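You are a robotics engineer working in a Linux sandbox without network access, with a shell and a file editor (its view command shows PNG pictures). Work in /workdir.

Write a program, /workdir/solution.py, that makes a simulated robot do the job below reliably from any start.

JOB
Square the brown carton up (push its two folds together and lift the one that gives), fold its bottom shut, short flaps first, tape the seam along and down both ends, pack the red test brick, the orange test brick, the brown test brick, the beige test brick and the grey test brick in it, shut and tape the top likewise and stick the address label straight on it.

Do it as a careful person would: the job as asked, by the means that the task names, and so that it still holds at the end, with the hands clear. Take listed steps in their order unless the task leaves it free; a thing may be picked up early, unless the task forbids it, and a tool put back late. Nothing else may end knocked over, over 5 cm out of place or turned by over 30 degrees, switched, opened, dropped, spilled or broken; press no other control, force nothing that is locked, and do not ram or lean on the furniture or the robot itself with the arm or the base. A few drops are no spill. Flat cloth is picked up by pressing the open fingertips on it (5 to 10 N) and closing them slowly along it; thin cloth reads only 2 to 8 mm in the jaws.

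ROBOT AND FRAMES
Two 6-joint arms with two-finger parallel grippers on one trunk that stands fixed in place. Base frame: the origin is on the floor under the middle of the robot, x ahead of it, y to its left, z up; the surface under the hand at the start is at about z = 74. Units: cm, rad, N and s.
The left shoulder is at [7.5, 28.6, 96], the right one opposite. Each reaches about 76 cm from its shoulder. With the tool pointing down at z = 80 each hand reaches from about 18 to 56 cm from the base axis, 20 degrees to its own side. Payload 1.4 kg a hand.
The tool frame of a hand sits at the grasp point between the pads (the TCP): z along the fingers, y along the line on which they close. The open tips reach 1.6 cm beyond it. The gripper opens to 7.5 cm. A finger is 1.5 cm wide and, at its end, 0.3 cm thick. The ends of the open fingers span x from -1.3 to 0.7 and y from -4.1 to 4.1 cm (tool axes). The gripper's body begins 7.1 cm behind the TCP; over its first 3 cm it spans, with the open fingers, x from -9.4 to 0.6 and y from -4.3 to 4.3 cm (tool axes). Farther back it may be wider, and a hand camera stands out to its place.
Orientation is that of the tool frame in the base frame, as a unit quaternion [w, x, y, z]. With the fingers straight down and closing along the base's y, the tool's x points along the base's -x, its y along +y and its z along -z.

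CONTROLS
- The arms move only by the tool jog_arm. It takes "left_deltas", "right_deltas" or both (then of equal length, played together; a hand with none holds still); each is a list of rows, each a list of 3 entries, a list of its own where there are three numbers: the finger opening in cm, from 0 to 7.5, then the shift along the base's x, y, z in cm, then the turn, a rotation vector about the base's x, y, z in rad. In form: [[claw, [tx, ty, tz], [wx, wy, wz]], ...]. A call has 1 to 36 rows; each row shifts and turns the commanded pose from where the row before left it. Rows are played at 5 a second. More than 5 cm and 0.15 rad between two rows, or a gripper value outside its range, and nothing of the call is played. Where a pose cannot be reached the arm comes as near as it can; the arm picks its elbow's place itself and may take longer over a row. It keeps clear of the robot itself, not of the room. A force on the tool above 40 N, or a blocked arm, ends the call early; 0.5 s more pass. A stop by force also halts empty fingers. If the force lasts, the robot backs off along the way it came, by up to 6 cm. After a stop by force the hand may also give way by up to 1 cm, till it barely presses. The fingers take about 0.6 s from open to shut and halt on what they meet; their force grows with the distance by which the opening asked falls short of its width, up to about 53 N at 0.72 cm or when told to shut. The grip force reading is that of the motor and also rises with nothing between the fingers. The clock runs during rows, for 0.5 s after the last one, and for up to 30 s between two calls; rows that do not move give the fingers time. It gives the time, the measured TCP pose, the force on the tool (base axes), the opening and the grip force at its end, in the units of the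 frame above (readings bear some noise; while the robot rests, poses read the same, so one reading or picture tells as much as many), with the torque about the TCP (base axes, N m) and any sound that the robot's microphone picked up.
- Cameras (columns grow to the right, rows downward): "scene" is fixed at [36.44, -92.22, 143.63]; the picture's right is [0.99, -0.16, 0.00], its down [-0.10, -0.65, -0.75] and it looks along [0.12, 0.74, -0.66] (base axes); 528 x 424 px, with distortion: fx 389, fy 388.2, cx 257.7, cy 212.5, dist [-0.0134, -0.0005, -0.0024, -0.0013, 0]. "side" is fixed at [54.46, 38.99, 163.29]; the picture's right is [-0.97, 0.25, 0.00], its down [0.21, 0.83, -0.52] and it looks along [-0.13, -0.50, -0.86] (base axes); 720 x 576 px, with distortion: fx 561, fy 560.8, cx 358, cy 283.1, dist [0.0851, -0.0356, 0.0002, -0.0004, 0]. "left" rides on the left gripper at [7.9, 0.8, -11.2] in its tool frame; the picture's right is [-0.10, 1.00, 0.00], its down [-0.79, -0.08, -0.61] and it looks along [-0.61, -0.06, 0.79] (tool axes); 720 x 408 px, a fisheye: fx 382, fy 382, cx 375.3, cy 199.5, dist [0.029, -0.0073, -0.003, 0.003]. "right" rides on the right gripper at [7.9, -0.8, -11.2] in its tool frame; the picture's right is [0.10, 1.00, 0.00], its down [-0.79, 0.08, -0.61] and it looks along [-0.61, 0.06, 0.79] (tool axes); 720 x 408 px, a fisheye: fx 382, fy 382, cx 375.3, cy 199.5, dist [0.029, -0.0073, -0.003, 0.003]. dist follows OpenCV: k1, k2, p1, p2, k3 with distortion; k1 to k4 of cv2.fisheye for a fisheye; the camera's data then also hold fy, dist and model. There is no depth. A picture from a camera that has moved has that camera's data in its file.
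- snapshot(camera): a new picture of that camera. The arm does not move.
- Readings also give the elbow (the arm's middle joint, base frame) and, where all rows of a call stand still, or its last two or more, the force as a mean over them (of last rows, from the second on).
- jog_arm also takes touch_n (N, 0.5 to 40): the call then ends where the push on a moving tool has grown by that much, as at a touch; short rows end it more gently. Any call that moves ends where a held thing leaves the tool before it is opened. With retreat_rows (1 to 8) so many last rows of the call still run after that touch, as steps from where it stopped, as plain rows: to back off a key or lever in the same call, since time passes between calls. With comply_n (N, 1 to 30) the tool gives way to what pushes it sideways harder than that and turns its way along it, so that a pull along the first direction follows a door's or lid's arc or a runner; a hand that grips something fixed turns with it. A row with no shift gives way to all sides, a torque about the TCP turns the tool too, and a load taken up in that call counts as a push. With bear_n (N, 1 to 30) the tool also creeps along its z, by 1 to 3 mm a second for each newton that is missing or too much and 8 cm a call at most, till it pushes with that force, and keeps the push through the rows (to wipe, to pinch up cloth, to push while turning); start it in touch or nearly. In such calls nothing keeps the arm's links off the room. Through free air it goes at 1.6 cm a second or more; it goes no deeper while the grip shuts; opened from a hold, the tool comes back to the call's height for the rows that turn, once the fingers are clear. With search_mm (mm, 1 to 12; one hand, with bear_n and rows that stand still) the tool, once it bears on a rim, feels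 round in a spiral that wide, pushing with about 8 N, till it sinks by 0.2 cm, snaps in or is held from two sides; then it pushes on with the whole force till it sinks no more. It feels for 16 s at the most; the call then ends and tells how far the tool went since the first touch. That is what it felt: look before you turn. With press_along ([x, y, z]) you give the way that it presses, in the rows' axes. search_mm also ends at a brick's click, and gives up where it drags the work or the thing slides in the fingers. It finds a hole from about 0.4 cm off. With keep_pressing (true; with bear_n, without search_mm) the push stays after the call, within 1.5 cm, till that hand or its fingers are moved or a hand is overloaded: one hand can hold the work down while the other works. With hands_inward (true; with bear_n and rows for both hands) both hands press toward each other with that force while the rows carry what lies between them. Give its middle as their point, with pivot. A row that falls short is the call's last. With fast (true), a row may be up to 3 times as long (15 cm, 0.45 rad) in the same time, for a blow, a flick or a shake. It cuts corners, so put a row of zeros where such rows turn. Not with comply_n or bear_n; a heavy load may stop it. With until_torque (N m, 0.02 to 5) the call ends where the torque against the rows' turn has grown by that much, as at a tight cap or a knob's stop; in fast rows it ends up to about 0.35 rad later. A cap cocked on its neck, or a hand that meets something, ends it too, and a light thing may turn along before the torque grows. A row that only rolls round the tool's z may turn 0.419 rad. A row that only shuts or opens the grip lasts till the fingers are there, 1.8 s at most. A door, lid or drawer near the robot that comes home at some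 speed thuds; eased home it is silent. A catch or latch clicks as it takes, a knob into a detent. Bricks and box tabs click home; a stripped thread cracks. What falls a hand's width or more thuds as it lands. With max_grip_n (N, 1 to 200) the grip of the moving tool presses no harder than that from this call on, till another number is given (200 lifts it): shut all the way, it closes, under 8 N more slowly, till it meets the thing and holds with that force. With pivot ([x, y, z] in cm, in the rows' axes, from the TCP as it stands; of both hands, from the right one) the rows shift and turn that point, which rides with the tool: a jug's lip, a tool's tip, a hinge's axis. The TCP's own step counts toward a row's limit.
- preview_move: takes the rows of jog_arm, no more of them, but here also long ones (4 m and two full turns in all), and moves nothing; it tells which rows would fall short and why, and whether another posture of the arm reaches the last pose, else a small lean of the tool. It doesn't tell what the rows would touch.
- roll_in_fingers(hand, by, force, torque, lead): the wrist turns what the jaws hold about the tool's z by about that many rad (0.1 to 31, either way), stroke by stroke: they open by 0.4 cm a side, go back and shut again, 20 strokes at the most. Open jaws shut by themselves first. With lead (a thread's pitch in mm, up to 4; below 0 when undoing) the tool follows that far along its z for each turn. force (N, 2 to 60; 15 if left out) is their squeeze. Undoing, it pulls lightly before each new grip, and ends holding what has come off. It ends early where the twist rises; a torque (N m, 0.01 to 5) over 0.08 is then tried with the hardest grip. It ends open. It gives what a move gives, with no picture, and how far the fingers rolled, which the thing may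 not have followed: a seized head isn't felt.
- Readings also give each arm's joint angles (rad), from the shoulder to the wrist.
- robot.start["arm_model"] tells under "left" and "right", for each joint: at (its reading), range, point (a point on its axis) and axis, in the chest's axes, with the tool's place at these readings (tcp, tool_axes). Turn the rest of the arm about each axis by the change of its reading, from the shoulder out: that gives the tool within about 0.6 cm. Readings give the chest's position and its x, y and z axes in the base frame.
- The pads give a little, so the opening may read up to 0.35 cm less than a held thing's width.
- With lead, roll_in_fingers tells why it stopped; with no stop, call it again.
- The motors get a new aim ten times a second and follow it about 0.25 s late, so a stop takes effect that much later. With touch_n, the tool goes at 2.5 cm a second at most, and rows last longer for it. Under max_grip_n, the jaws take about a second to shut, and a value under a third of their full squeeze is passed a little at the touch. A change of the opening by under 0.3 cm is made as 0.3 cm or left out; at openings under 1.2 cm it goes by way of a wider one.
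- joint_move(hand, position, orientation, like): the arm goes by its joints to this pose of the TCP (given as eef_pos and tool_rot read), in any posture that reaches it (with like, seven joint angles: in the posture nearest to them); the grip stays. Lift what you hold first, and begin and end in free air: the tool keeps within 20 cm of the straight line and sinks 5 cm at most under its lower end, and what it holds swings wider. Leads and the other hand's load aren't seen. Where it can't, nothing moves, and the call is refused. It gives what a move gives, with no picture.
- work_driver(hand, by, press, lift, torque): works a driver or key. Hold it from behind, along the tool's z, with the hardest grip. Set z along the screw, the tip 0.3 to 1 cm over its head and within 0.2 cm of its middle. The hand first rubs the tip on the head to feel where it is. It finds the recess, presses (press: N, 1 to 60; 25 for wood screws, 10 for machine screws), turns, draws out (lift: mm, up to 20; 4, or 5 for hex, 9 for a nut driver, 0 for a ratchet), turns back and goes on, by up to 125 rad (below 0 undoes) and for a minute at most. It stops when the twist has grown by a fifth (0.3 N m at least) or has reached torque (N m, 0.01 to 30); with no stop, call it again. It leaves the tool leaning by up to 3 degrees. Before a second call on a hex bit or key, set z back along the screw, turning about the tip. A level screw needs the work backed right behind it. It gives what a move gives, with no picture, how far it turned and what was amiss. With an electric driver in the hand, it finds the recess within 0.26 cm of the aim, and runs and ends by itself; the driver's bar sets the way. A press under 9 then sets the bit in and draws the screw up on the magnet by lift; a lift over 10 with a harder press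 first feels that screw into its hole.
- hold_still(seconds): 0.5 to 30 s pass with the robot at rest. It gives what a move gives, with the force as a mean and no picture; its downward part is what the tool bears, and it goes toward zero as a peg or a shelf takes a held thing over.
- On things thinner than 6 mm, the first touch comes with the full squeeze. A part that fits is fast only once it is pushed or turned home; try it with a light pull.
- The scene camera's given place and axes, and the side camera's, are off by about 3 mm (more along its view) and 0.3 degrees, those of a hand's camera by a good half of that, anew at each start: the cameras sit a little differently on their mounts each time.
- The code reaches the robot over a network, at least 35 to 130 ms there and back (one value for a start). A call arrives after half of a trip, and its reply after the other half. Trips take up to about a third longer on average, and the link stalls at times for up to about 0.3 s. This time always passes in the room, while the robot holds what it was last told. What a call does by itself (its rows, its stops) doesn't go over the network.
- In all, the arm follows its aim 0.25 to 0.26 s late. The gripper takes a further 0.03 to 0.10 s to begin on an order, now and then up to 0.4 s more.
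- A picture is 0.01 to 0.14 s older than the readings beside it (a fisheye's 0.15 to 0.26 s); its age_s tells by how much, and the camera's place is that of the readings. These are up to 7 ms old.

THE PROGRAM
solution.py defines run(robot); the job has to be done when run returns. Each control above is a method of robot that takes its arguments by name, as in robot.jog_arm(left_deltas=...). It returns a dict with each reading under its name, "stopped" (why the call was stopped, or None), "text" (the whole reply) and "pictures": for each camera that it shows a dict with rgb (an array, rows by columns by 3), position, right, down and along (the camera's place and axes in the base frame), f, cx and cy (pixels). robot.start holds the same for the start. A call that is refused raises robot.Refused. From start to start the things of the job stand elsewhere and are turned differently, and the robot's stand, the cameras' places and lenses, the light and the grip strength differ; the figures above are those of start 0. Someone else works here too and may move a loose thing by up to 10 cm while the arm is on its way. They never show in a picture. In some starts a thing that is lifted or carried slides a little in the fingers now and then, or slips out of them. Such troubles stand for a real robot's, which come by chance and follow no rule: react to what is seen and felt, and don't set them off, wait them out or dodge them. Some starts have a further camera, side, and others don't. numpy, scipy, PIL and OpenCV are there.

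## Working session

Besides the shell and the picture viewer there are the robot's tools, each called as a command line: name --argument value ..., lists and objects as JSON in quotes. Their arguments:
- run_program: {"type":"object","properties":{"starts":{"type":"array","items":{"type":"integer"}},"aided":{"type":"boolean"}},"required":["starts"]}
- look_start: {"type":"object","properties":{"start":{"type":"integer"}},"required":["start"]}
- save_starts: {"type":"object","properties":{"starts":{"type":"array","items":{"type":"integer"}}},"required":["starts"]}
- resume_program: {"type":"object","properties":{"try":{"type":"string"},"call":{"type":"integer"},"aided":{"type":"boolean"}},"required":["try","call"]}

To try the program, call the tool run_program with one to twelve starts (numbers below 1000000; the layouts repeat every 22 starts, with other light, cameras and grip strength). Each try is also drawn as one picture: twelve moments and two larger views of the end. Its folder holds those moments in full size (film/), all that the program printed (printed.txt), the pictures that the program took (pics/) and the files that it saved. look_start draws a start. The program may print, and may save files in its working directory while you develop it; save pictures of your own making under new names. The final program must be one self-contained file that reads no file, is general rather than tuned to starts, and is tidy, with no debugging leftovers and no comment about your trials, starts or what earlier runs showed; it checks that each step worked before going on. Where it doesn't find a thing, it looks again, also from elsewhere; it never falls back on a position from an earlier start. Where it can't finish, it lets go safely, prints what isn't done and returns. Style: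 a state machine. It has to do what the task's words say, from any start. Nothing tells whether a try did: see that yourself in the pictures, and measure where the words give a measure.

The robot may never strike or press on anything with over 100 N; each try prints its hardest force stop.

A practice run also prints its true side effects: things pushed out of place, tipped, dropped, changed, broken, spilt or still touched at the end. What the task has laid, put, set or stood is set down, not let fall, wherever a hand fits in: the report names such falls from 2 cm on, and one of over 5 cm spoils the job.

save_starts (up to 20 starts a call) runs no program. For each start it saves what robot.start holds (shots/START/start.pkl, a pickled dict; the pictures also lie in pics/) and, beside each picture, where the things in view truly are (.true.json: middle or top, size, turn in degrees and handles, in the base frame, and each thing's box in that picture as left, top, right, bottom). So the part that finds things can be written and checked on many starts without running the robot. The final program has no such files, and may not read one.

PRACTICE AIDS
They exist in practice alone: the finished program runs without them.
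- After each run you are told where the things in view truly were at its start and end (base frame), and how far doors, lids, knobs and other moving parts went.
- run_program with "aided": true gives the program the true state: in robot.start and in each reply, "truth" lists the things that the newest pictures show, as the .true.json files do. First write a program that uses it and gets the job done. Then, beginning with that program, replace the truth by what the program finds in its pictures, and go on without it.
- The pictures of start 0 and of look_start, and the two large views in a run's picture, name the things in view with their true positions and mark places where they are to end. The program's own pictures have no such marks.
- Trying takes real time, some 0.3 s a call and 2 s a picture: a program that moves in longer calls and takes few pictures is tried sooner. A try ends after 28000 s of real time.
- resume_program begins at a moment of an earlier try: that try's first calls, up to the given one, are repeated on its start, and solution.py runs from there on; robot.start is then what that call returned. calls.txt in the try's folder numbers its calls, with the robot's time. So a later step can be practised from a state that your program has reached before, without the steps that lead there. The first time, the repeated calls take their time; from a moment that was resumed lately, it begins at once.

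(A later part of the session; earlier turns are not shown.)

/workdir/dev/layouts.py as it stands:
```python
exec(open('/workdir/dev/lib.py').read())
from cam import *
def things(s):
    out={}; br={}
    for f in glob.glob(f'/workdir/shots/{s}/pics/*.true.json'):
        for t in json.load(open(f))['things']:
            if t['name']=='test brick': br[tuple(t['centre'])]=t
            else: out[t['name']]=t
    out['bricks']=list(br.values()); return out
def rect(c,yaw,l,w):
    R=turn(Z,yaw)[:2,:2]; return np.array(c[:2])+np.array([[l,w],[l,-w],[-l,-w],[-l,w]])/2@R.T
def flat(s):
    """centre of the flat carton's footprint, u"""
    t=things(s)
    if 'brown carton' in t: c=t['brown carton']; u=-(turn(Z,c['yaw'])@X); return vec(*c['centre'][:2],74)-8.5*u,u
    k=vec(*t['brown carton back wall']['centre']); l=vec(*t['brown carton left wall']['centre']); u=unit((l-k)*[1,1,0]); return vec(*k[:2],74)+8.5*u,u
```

```bash
cd /workdir; cat dev/harness.py dev/common.py dev/vis.py dev/o; cat tmp/old_job.py
```

```text
# ---------------------------------------------------------------- dev harness
import pickle as _pk, os as _os, glob as _glob, time as _time, sys as _sys
np.set_printoptions(precision=2, suppress=True, linewidth=200)
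_LOG = open('log.txt', 'w', buffering=1)
_print = print
def print(*a, **k): _print(*a, **k, file=_LOG)
_STD = ('time:', 'left_', 'right_', 'chest ', 'right joints', 'left joints', 'taken')


class Spy:
    def __init__(self, robot):
        self._r = robot; self.start = robot.start; self.Refused = robot.Refused; self.n = 0; self.truth = robot.start.get('truth'); self.verbose = True; self.hist = []; self.rig = None; self.extra = {}

    def __getattr__(self, name):
        f = getattr(self._r, name)

        def call(**kw):
            self.flush()
            r = f(**kw)
            self.n += 1
            if r.get('truth') is not None: self.truth = r['truth']
            self.pending = self.n
            if name not in ('snapshot', 'preview_move'):
                notes = [l for l in r['text'].split('\n') if l.strip() and not l.startswith(_STD)]
                if self.verbose or notes or r['stopped']:
                    hs = [h for h in HANDS if h + '_deltas' in kw or kw.get('hand') == h] or HANDS
                    print('#%d t%.0f %s' % (self.n, r['time'], name[:3]), ' | '.join('%s p%s F%s w%.2f' % (h[0], np.round(r[h + '_eef_pos'], 1), np.round(r.get(h + '_mean force', r[h + '_wrist_force']), 0), r[h + '_grip_width']) for h in hs), ' // '.join(notes).replace('the force on the tool changed by as much as was asked','TOUCH').replace("; the commanded pose now lies on the row's line, as far along as the tool got",' (aim on line)')[:400])
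            elif name == 'preview_move':
                print('#%d preview' % self.n, r['text'][:500])
            return r
        return call

    pending = None
    snap = staticmethod(lambda: None)

    def flush(self):
        if self.pending and self.rig is not None:
            n = self.pending; self.pending = None; self.snap()
            self.saved[n] = _pk.dumps(dict(aim={h: (self.rig.aim[h].p, self.rig.aim[h].R) for h in HANDS}, sent={h: (self.rig.sent[h].p, self.rig.sent[h].R) for h in HANDS}, drag=self.rig.drag, claw=self.rig.claw, extra=self.extra, last={k: v for k, v in self.rig.last.items() if k not in ('pictures', 'truth', 'arm_model')}))

    def dump(self):
        self.flush()
        _pk.dump((self.model, self.saved), open('ckpt.pkl', 'wb'))


def boot(robot):
    spy = Spy(robot); spy.saved = {}
    if RESUME:
        spy.model, saved = _pk.load(open(_glob.glob('/workdir/runs/%03d_*/ckpt.pkl' % RESUME[0])[0], 'rb'))
        spy.n = RESUME[1]; spy.saved = {k: v for k, v in saved.items() if k <= spy.n}
        st = _pk.loads(saved[spy.n]); spy.extra = st['extra']
        rig = Rig(spy); rig.aim = {h: Pose(*st['aim'][h]) for h in HANDS}; rig.claw = st['claw']; rig.sent = {h: Pose(*st.get('sent', st['aim'])[h]) for h in HANDS}; rig.drag = st.get('drag', rig.drag)
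        if 'left_eef_pos' not in rig.last: rig.last = st['last']
    else:
        spy.model = {k: robot.start[k] for k in ('arm_model', 'chest position')}
        rig = Rig(spy)
    spy.rig = rig
    return spy, rig


def T(spy, name):
    th = spy.truth['things'] if isinstance(spy.truth, dict) else spy.truth
    return [t for t in th if t['name'] == name]


def report(spy, tag='', cams=()):
    seen = {}
    for c in cams:
        spy.snapshot(camera=c)
        for t in (spy.truth['things'] if isinstance(spy.truth, dict) else spy.truth or []): seen[t['name']] = t
    if not cams:
        for t in (spy.truth['things'] if isinstance(spy.truth, dict) else spy.truth or []): seen[t['name']] = t
    out = []
    for n, t in sorted(seen.items()):
        if 'now' in t: out.append('%s %.0f' % (''.join(w[0] if w != 'back' else 'k' for w in n.split()[2:]), t['now']))
    for n in ('brown carton', 'red tape gun'):
        if n in seen: t = seen[n]; out.append('%s %s yaw %s tilt %s' % (n[-6:], t['centre'], t.get('yaw'), t.get('tilt')))
    print('   TRUE', tag, '; '.join(out))
    return seen


def run(robot):
    spy, rig = boot(robot)
    try:
        experiment(spy, rig)
    finally:
        spy.dump()


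def freeze(o):
    if isinstance(o, Pose): return ('@pose', o.p.copy(), o.R.copy())
    if isinstance(o, Thing): return ('@thing', freeze(o.shape), o.numbers.copy(), o.spread.copy(), o.expected.copy())
    if isinstance(o, partial): return ('@partial', freeze(o.func), freeze(list(o.args)))
    if callable(o): return ('@f', o.__name__)
    if isinstance(o, dict): return {k: freeze(v) for k, v in o.items()}
    if isinstance(o, list): return [freeze(v) for v in o]
    return o


def thaw(o):
    if isinstance(o, tuple) and o and isinstance(o[0], str):
        if o[0] == '@pose': return Pose(o[1], o[2])
        if o[0] == '@thing': t = Thing(thaw(o[1]), o[2]); t.spread, t.expected = o[3], o[4]; return t
        if o[0] == '@partial': return partial(thaw(o[1]), *thaw(o[2]))
        if o[0] == '@f': return globals()[o[1]]
    if isinstance(o, dict): return {k: thaw(v) for k, v in o.items()}
    if isinstance(o, list): return [thaw(v) for v in o]
    return o


def make_job(spy, rig):
    spy.verbose = False
    job = Job.__new__(Job); job.robot, job.rig = spy, rig; job.eyes = eyes = Eyes.__new__(Eyes); eyes.robot, eyes.rig = spy, rig
    if 'job' in spy.extra:
        job.__dict__.update(thaw(spy.extra['job'])); eyes.fixed, eyes.errors, eyes.tints = spy.extra['eyes']
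        for h in HANDS: ARMS[h].calibrate(spy.extra['arms'][h])
    else:
        Job.__init__(job, spy); job.rig = job.eyes.rig = rig; eyes = job.eyes; eyes.fixed = ['scene']; eyes.errors.pop('side', None); spy.extra['arms'] = {h: np.zeros(9) for h in HANDS}
    cal = rig.calibrate
    def calibrate(h, e): spy.extra['arms'][h] = np.array(e); cal(h, e); print('   cal', h, np.round(e, 1))
    rig.calibrate = calibrate
    def snap(): spy.extra['job'] = freeze({k: v for k, v in job.__dict__.items() if k not in ('robot', 'rig', 'eyes', 'note', 'look')}); spy.extra['eyes'] = (eyes.fixed, eyes.errors, eyes.tints)
    spy.snap = snap
    job.note = lambda tag, cams=(): report(spy, '#%d %s' % (spy.n, tag), cams)
    develop = eyes.develop
    def dev(name, pic):
        shot = develop(name, pic); shot.n = spy.n; return shot
    eyes.develop = dev
    refind = eyes.refind
    def ref(thing, shots, *a, **k):
        b = thing.numbers.copy(); ok = refind(thing, shots, *a, **k)
        print('   look', [(s.n, s.name) for s in shots], getattr(thing.shape, 'args', None) or thing.shape.__name__, ok, '%d/%d' % (thing.matched, thing.seen), thing.numbers.round(1), 'moved', (thing.numbers - b).round(1)[:3]); return ok
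    eyes.refind = ref
    return job


def steps(spy, job, *names):
    for n in names:
        for job.tries in range(3):
            print('== %s from #%d t%.0f' % (n, spy.n, job.rig.last['time']))
            try:
                getattr(job, n)(); break
            except Setback as e:
                print('   SETBACK', e, e.state)
                if e.state or job.tries == 2: return False
    print('== done #%d' % spy.n); return True


def show(spy, name):
    for t in T(spy, name): print('   ', {k: v for k, v in t.items() if k not in ('box',)})
exec(open('/workdir/dev/layouts.py').read()); exec(open('/workdir/dev/dry.py').read().split('\n',1)[1])
import time
class FakeRig:
    def __init__(s,q,w): s.q,s.w=q,w
    def joints(s,h): return np.array(s.q[h],float)
    def width(s,h): return s.w[h]
    def pose(s,h): return ARMS[h].chain(s.joints(h)+ARMS[h].offsets)[0]
class FakeRobot:
    start={'pictures':{'scene':0,'side':0,'left':0,'right':0}}
def picture(path):
    d=json.load(open(path[:-4]+'.json')); d['rgb']=cv2.imread(path)[...,::-1].copy(); return d
def start_eyes(s):
    st=pickle.load(open(f'/workdir/shots/{s}/start.pkl','rb')); rig=FakeRig({h:np.degrees(np.delete(st[h+'_joint angles'],2)) for h in HANDS},{h:7.5 for h in HANDS})
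    for a in ARMS.values(): a.calibrate(np.zeros(9))
    e=Eyes(FakeRobot,rig); return e,{n:e.develop(n,st['pictures'][n]) for n in st['pictures']}
def overlay(shot,things,zoom=1,box=None,mask=True):
    im=shot.picture['rgb'][...,::-1].copy()
    if mask: im[shot.free<.5]=im[shot.free<.5]//2+np.uint8([60,0,60])
    x0,y0=0,0
    if box: x0,y0,x1,y1=box; im=im[y0:y1,x0:x1]
    im=cv2.resize(im,None,fx=zoom,fy=zoom,interpolation=cv2.INTER_CUBIC)
    allp=[t.parts() if hasattr(t,'parts') else t for t in things if t is not None]
    for i,parts in enumerate(allp):
        f=shot.edges(parts,[p for k,v in enumerate(allp) if k!=i for p in v],.3)
        if f is None: continue
        owner,local,n,off,w=f; P=np.array([parts[o][0](l) for o,l in zip(owner,local)]); u=shot.project(P)
        for a,o,ww,sc in zip(u,off,w,shot.scale(P)):
            good=ww>.3 and abs(o)<2.2*math.hypot(.6,.1*sc)
            cv2.circle(im,(int((a[0]-x0+.5)*zoom),int((a[1]-y0+.5)*zoom)),1,(0,255,0) if good else (0,0,255),-1)
    return im
def sheet(ims,cols,path='/workdir/tmp/s.png'):
    h=max(i.shape[0] for i in ims); w=max(i.shape[1] for i in ims); ims=[cv2.copyMakeBorder(i,0,h-i.shape[0],0,w-i.shape[1],0) for i in ims]
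    while len(ims)%cols: ims.append(np.zeros_like(ims[0]))
    cv2.imwrite(path,np.vstack([np.hstack(ims[i:i+cols]) for i in range(0,len(ims),cols)]))
def true_gun_numbers(t): return vec(*(vec(*t['handles'][0][:2])+turn(Z,t['yaw'])[:2,:2]@(12.95,2.6)),t['yaw'])
def true_flat(s):
    m,u=flat(s); c=m+8.5*u; return vec(c[0],c[1],math.degrees(math.atan2(u[1],u[0]))-90)
def true_things(s,e,shots):
    """Things at their true places; brick colours from the pictures."""
    tr=things(s); out=[Thing(flat_shape,true_flat(s))]
    for t in tr['bricks']:
        c=max(BRICK_COLOURS,key=lambda c:sum(sh.agreement(sh.probes(brick_shape(c,(*t['centre'][:2],t['yaw']))[:1],.8),np.zeros((1,3)))[0] for sh in shots))
        out.append(Thing(partial(brick_shape,c),(*t['centre'][:2],t['yaw'])))
    return out
def load_survey(s,run=52):
    data=pickle.load(open(glob.glob(f'/workdir/runs/{run:03d}_start{s}/survey.pkl')[0],'rb'))
    for a in ARMS.values(): a.calibrate(np.zeros(9))
    rig=FakeRig(None,None); rig.calibrate=lambda h,e: ARMS[h].calibrate(e)
    e=Eyes(FakeRobot,rig); shots=[]; truth={}
    for name,p,q,w,t in data:
        p['rgb']=cv2.imdecode(p['png'],1); rig.q,rig.w=q,w; shots.append(e.develop(name,p))
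        for x in (t['things'] if isinstance(t,dict) else t or []): truth[(x['name'],tuple(x.get('centre',())))]=x
    return e,shots,list(truth.values())
def true_survey(s):
    e,shots,tr=load_survey(s); e.errors,wb=pickle.load(open(f'/workdir/tmp/tcal{s}.pkl','rb'))
    for h in HANDS: ARMS[h].calibrate(e.errors[h][6:])
    for x,w in zip(shots,wb): x.wobble=w.copy(); x.pose=x.place(e.errors[x.name],x.wobble); x.mask_arms()
    return e,shots,tr
def layout(s):
    t=things(s); l=t['address label']; f=true_flat(s)
    bricks=[Block(level((*b['centre'],),b['yaw']),BRICK) for b in t['bricks']]
    feeder=Block(level((*l['centre'][:2],77.75),l['yaw']+90)*Pose((2.6,0,0)),(11.8,12,7.5))
    return level((*f[:2],TABLE),f[2]),bricks,feeder

def dry_job(s,**k):
    j,r=dry(**k); t=things(s); l=t['address label']
    j.carton=Thing(flat_shape,true_flat(s)); j.gun=Thing(gun_shape,pickle.load(open('/workdir/tmp/guns.pkl','rb'))[s]); j.gun_home=j.gun.numbers.copy(); j.label=Thing(label_shape,(*l['centre'][:2],l['yaw']+90))
    j.bricks={c:Thing(partial(brick_shape,c),(*b['centre'][:2],b['yaw'])) for c,b in zip(BRICK_COLOURS,t['bricks'])}
    j.look=lambda *a,**k: True; j.holds_gun=lambda: True; return j,r
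_P=None
def fake_shot(hand,poses,w=7.5):
    global _P
    if _P is None: _P=pickle.load(open('/workdir/shots/4/start.pkl','rb'))['pictures']
    rig=FakeRig({h:NOMINAL[h].solve(poses[h])[0] for h in HANDS},{h:w for h in HANDS}); p=dict(_P[hand])
    if hand in HANDS:
        s=1 if hand=='left' else -1; C=poses[hand]*Pose((7.9,.8*s,-11.2),np.column_stack([(-.1*s,1,0),(-.79,-.08*s,-.61),(-.61,-.06*s,.79)]))
        p.update(position=C.p,right=C.R[:,0],down=C.R[:,1],along=C.R[:,2])
    x=Shot(hand,p,rig); x.pose=x.given; x.mask_arms(); return x
def visible(shot,parts):
    P=np.vstack([a(b.points) for a,b in parts]); return (shot.sample(shot.free,shot.project(P)[None])>.9).mean()
#!/bin/bash
# print the latest log, trimmed
cd /workdir; cat $(dev/l)/log.txt | sed -E 's/stops so far: [0-9]+, the hardest at [0-9]+ N( .. )?//' | grep -v '^#[0-9]* t[0-9]* \(jog\|hol\) .* $' | cut -c1-${1:-220}


def on_flap(out, angle, radius, lift=0.0):
    """A point over a flap's outer face and that face's normal, in the frame of the carton's upper opening.

    out is the way that the flap's wall faces; angle is 0 for an open flap and 90 for a shut one."""
    hinge = LONG * out if out[0] else SHORT * out - 0.4 * Z
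    fold = turn(np.cross(out, Z), angle)
    return hinge + fold @ (radius * Z + lift * out), fold @ out


GUN_WEIGHT = 5.0
CARRY = Pose((-20.3, 3.2, -0.4), frame(turn(Y, -20) @ -Z, -X))  # grips on the gun: camera away from the roller
WORK = Pose((-19.3, 3.2, -0.4), frame(turn(Y, -15) @ -Z, X))  # and towards it
STAGE = gun_lying(45, -53.4, 35)  # where both grips are within reach


class Job:
    def __init__(self, robot, rig):
        self.robot, self.rig = robot, rig

    def at(self, hand, R, point, force=(0, 0, 0)):
        """The command that holds the fingertips at a point of the carton, pushing with a force."""
        return ARMS[hand].lean(self.box * tip(R, point), self.box.R @ vec(*force))

    def bearing(self, pose, force):
        """The command with which the left hand exerts a force at a pose, or as much of it as the soft arm allows."""
        force = self.box.R @ vec(*force)
        reach = pose.gap(ARMS["left"].lean(pose, force))[0]
        return ARMS["left"].lean(pose, force * min(1.0, 8.4 / max(reach, 1e-6)))

    def bear_down(self, pose, push):
        """Presses the left fingertips down at a pose, from the height at which they are read to be."""
        self.rest = pose.shifted((self.rig.pose("left")(TIP) - pose(TIP)) * Z)
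        self.rig.move(left=self.bearing(self.rest, (0, 0, -push)), speed=1, rest=2)

    # ---- standing the carton up

    def tip_up(self, lying, depth, bend):
        """Pinches the upper flap of the lying carton and stands the carton on its far end at the work place.

        lying is the middle of its walls, and depth is how far the far end lies from there."""
        rig = self.rig

        def pinch(middle, angle, bent):
            walls = middle * Pose(R=turn(Y, angle))
            return walls * Pose((-WALL / 2, 0, LONG), turn(Y, -bent)) * Pose((-6.8, 0, 0), frame(X, -Y))

        grip = pinch(lying, 0, -15)
        ahead = grip.shifted(-5 * lying.R[:, 0] - 1.4 * Z)
        rig.move(right=[Pose(ahead.p + 8 * Z, rig.aim["right"].towards(ahead, 0.8).R), ahead], claws={"right": OPEN})
        rig.move(right=grip.shifted(-1.4 * Z), speed=1.5)
        rig.move(right=grip.shifted(-0.5 * Z), speed=0.7, claws={"right": 0}, rest=3)
        self.note("pinched")
        edge_from = lying * Pose((depth, 0, -WIDTH / 2))
        edge_to = self.place * Pose((-WIDTH / 2, 0, 0))
        path = []
        for part, angle, bent, lift in ((0.25, 20, -10, 2), (0.65, 40, -8, 2.5), (1, 55, -7, 2), (1, 57, -5, -0.7),
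                                        (1, 68, 0.1 * bend, -0.7), (1, 80, 0.6 * bend, -0.7), (1, 90, bend, -0.7)):
            edge = edge_from.towards(edge_to, part).shifted(lift * Z)
            path.append(pinch(edge * Pose(turn(Y, angle) @ vec(-depth, 0, WIDTH / 2)), angle, bent))
        rig.move(right=path, speed=1.2, spin=4, rest=2)
        self.note("stood")
        rig.grip("right", 5)
        out = path[-1].shifted(-6 * path[-1].R[:, 2]).turned(turn(self.place.R[:, 1], -15))
        rig.move(right=[out, Pose((30, -46, 110), heading(0, 45))])

    # ---- flaps

    def poke(self, hand, side, angle, push=0.0, lift=0.5):
        """The closed fingertips on the short flap at the left (side 1) or the right (side -1)."""
        point, normal = on_flap(side * Y, angle, 6.5, lift)
        if hand == "left":
            R = heading(-75, np.interp(angle, [0, 90], [28, 38]))
        elif side < 0:
            R = plumb(np.interp(angle, [0, 90, 148], [32, 18, 10]), np.interp(angle, [0, 90, 148], [5, -22, -32]))
        else:
            R = plumb(np.interp(angle, [40, 90, 148], [25, 18, 10]), np.interp(angle, [40, 90, 148], [-18, -5, 8]))
        return self.at(hand, R, point, -push * normal)

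    def short_flaps(self, deepest):
        rig = self.rig
        ready = {"left": self.poke("left", 1, 0, lift=3), "right": self.poke("right", -1, 0, lift=3)}
        rig.move(**{h: [p.shifted(6 * Z), p] for h, p in ready.items()}, claws={"left": 0, "right": 0})
        sweep = ((0, 0), (15, 3), (30, 4), (50, 4), (70, 4), (88, 3))
        rig.move(left=[self.poke("left", 1, a, f) for a, f in sweep],
                 right=[self.poke("right", -1, a, f) for a, f in sweep], speed=1)
        self.note("both")
        rig.move(right=[self.poke("right", -1, a, 4) for a in (110, 125, deepest)], speed=1)
        rig.wait(8)
        self.note("right over")
        rig.move(right=[self.poke("right", -1, a) for a in (120, 90, 65)],
                 left=[self.poke("left", 1, a) for a in (70, 45, 25)], speed=1.5)
        back = self.at("left", heading(-75, 35), (0, LENGTH / 2 + 0.5, -3))
        rig.move(left=[self.poke("left", 1, 0, lift=4), back.shifted(2 * self.box.R[:, 1]), back])
        rig.move(right=[self.poke("right", 1, 40, lift=5), self.poke("right", 1, 40)])
        rig.move(right=[self.poke("right", 1, a, 4) for a in (65, 90, 110, 125, deepest)], speed=1)
        rig.wait(8)
        self.note("left over")
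        rig.move(right=[self.poke("right", 1, a) for a in (120, 90, 65)], speed=1.5)
        rig.move(right=rig.aim["right"].shifted(8 * Z), left=back.shifted(6 * self.box.R[:, 1] + 8 * Z))

    def on_near(self, across, height, dip, force=(0, 0, 0)):
        return self.at("right", heading(12, dip), (across, -3, height), force)

    def on_far(self, angle, roll, opening=0.0, radius=7.0, force=(0, 0, 0), along=8.0, dip=20):
        """The left hand with its far finger on the far flap, rolled with it by so much."""
        rolled = turn(-Y, roll)
        point = on_flap(X, angle, radius, 0.17)[0] + along * Y - rolled @ X * max(opening, 0.35) / 2
        return self.at("left", rolled @ heading(-90, dip), point, force)

    def long_flaps(self):
        rig = self.rig
        ready = self.on_far(0, 0, along=15)
        rig.move(right=[self.on_near(-12, 14, 45), self.on_near(-12, 7.3, 45)], left=[ready.shifted(3 * Z), ready],
                 claws={"right": 0, "left": OPEN})
        rig.move(left=self.on_far(0, 0), speed=1.5)
        rig.move(left=self.on_far(0, 0, force=(0, 0, -1)), claws={"left": 0}, rest=3)
        self.note("pinched")
        held = rig.pose("left").inv() * self.box

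        def follow():
            moved = rig.pose("left") * held
            shift = rig.pose("left")(TIP) - (self.box * held.inv())(TIP)
            self.box = self.box.turned(turn(Z, wrap(yaw_of(moved) - yaw_of(self.box))), (self.box * held.inv())(TIP)).shifted(shift * [1, 1, 0])
            self.note("follow %s %.0f" % (self.box.p, yaw_of(self.box)))

        rig.move(right=[self.on_near(-9, 7.3, 45, (2, 0, 0)), self.on_near(-5.5, 6.5, 45, (6, 0, -2))],
                 left=[self.on_far(0, 0, force=(-2, 0, -1)), self.on_far(0, 0, force=(-6, 0, -1))], speed=1, rest=2)
        self.note("near 1")
        rig.move(right=self.on_near(-3, 4, 50, (4, 0, -5)), left=self.on_far(0, 0, force=(-4, 0, -1)), speed=1, rest=2)
        follow()
        rig.move(right=self.on_near(-3, 0.3, 55, (0, 0, -8)), left=self.on_far(0, 0, force=(0, 0, -1)), speed=1, rest=2)
        follow()
        rig.move(left=[self.on_far(a, a + 6, force=(0, 0, -1)) for a in (20, 40, 60, 72)], speed=1, spin=5, rest=15)
        self.note("far 72")
        rig.move(left=[self.on_far(a, a, force=(0, 0, -1)) for a in (58, 45)], speed=1, spin=5)
        rig.play({"left": [(self.on_far(45, roll, w, 7.5, (-1, 0, -1)), w)
                           for roll, w in zip(np.linspace(45, 0, 10), np.linspace(1.5, 6, 10))]})
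        self.note("opened")
        for angle, dip, push, w in ((45, 24, 0, 6), (60, 30, 4, 5), (75, 36, 5, 4), (90, 42, 6, 4)):
            normal = on_flap(X, angle, 0)[1]
            rig.move(left=self.on_far(angle, 0, w, 7, -push * normal, 6, dip).shifted(0.6 * Z), claws={"left": w}, speed=1)
        for _ in range(2):
            self.bear_down(self.box * tip(heading(-90, 42), (0, 6, 0)), 11)
        self.note("pressed")
        rig.move(right=[self.on_near(-5, 6, 50), self.on_near(-10, 12, 50).shifted(-8 * Y)])

    # ---- the gun

    def with_gun(self, gun):
        """The command under which the right hand carries the gun at a pose."""
        return ARMS["right"].lean(gun * self.gun_grip, GUN_WEIGHT * Z, gun(BALANCE))

    def take_gun(self, gun, grip):
        rig, hold = self.rig, gun * grip
        rig.glide(right=hold.shifted(8 * Z), claws={"right": 6})
        rig.settle(right=hold.shifted(8 * Z))
        rig.move(right=hold, speed=1.5, rest=2)
        rig.grip("right", 0)
        self.gun_grip = grip
        rig.move(right=[self.with_gun(gun), self.with_gun(gun.shifted(5 * Z))], speed=1)

    def lay_gun(self, gun):
        rig = self.rig
        rig.glide(right=self.with_gun(gun.shifted(5 * Z)))
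        rig.settle(right=gun.shifted(5 * Z) * self.gun_grip)
        rig.move(right=[self.with_gun(gun.shifted(0.5 * Z)), gun * self.gun_grip], speed=0.7, rest=2)
        rig.grip("right", 6)
        rig.move(right=rig.aim["right"].shifted(8 * Z), speed=2)

    # ---- tape

    def roller(self, along, height, slope, force=(0, 0, 0)):
        """The command for the gun's roller at a point over the seam; slope is the handle's, 90 when upright."""
        nose = -(turn(X, slope) @ Y)
        gun = self.box * Pose((0, along, height), np.column_stack([nose, np.cross(-X, nose), -X]))
        arm = ARMS["right"]
        pose = arm.lean(gun * self.gun_grip, self.box.R @ vec(*force), gun.p)
        return arm.lean(pose, GUN_WEIGHT * Z, gun(BALANCE))

    def round_edge(self, side, angle, slope, push):
        """The roller on the carton's upper edge at one end; angle is 0 on the top and 90 on the wall."""
        normal = turn(X, -side * angle) @ Z
        _, along, height = vec(0, side * LENGTH / 2, 0.17) + ROLLER * normal
        return self.roller(along, height, slope, -push * normal)

    def tape(self, tail=5.5):
        rig, end = self.rig, LENGTH / 2 + ROLLER

        def straddle(sideways):
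            return self.bearing(self.rest, (0, sideways, -11))

        rig.move(right=[self.roller(-end - 5, 2, 95), self.roller(-end - 2, -tail, 105)])
        rig.move(right=self.roller(-end, -tail, 105), speed=0.7)
        rig.move(right=self.roller(-end, -tail, 105, (0, 4, 0)), left=straddle(-3), speed=0.5, rest=2)
        self.note("on wall", ["scene"])
        rig.move(right=self.roller(-end, 0, 105, (0, 4, 1)), speed=0.4)
        self.note("wall up", ["scene"])
        rig.move(right=[self.round_edge(-1, a, h, f) for a, h, f in ((60, 100, 4), (30, 92, 5), (0, 85, 7))],
                 left=[straddle(-2.5), straddle(-1.5), straddle(0)], speed=0.4, spin=3)
        self.note("edge", ["scene"])
        rig.move(right=self.roller(-3, 1.37, 80, (0, 1, -9)), speed=0.6)
        self.note("half", ["scene"])

        def hold(height, force=(0, 0, 0)):
            return self.at("left", heading(-120, 24), (6.3, 8, height), force)

        rig.move(left=[self.at("left", heading(-90, 38), (0, 5, 2)), hold(3)], speed=1.5)
        rig.move(left=[hold(0.6), hold(0.6, (0, 0, -3))], claws={"left": 0}, speed=1)
        self.bear_down(hold(0.6), 9)
        self.note("hold", ["scene"])
        rig.move(right=[self.roller(4, 1.37, 50, (0, 1, -9)), self.roller(10, 1.37, 30, (0, 1, -8))], speed=0.6, spin=3)
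        self.note("top", ["scene"])
        edge = ((0, 25, 6), (30, 22, 4), (60, 20, 4), (90, 18, 4))
        rig.move(right=[self.round_edge(1, a, h, f) for a, h, f in edge],
                 left=[self.bearing(self.rest, (0, 3 * a / 90, -9)) for a, _, _ in edge], speed=0.4, spin=3)
        self.note("edge", ["scene"])
        rig.move(right=self.roller(end, -tail, 18, (0, -4, -1)), speed=0.4)
        self.note("down", ["scene"])
        rig.move(right=self.roller(end + 0.3, -tail, 18), left=self.bearing(self.rest, (0, 0, -3)), speed=0.5)
        rig.move(left=[hold(5), self.at("left", heading(-110, 20), (12, 26, 12)), Pose((44, 22, 98), heading(-70, 25))])
        self.note("free", ["left"])
        for slope in (45, 60, 72):
            rig.move(right=self.roller(end + 0.3, -tail, slope), speed=1, spin=3)
            self.note("tilt %d" % slope, ["left"])
        rig.move(right=self.roller(end + 6, -tail, 72), speed=0.7)
        self.note("cut", ["left"])
        rig.move(right=self.roller(end + 6, 8, 65))
        self.note("up", ["left"])
```

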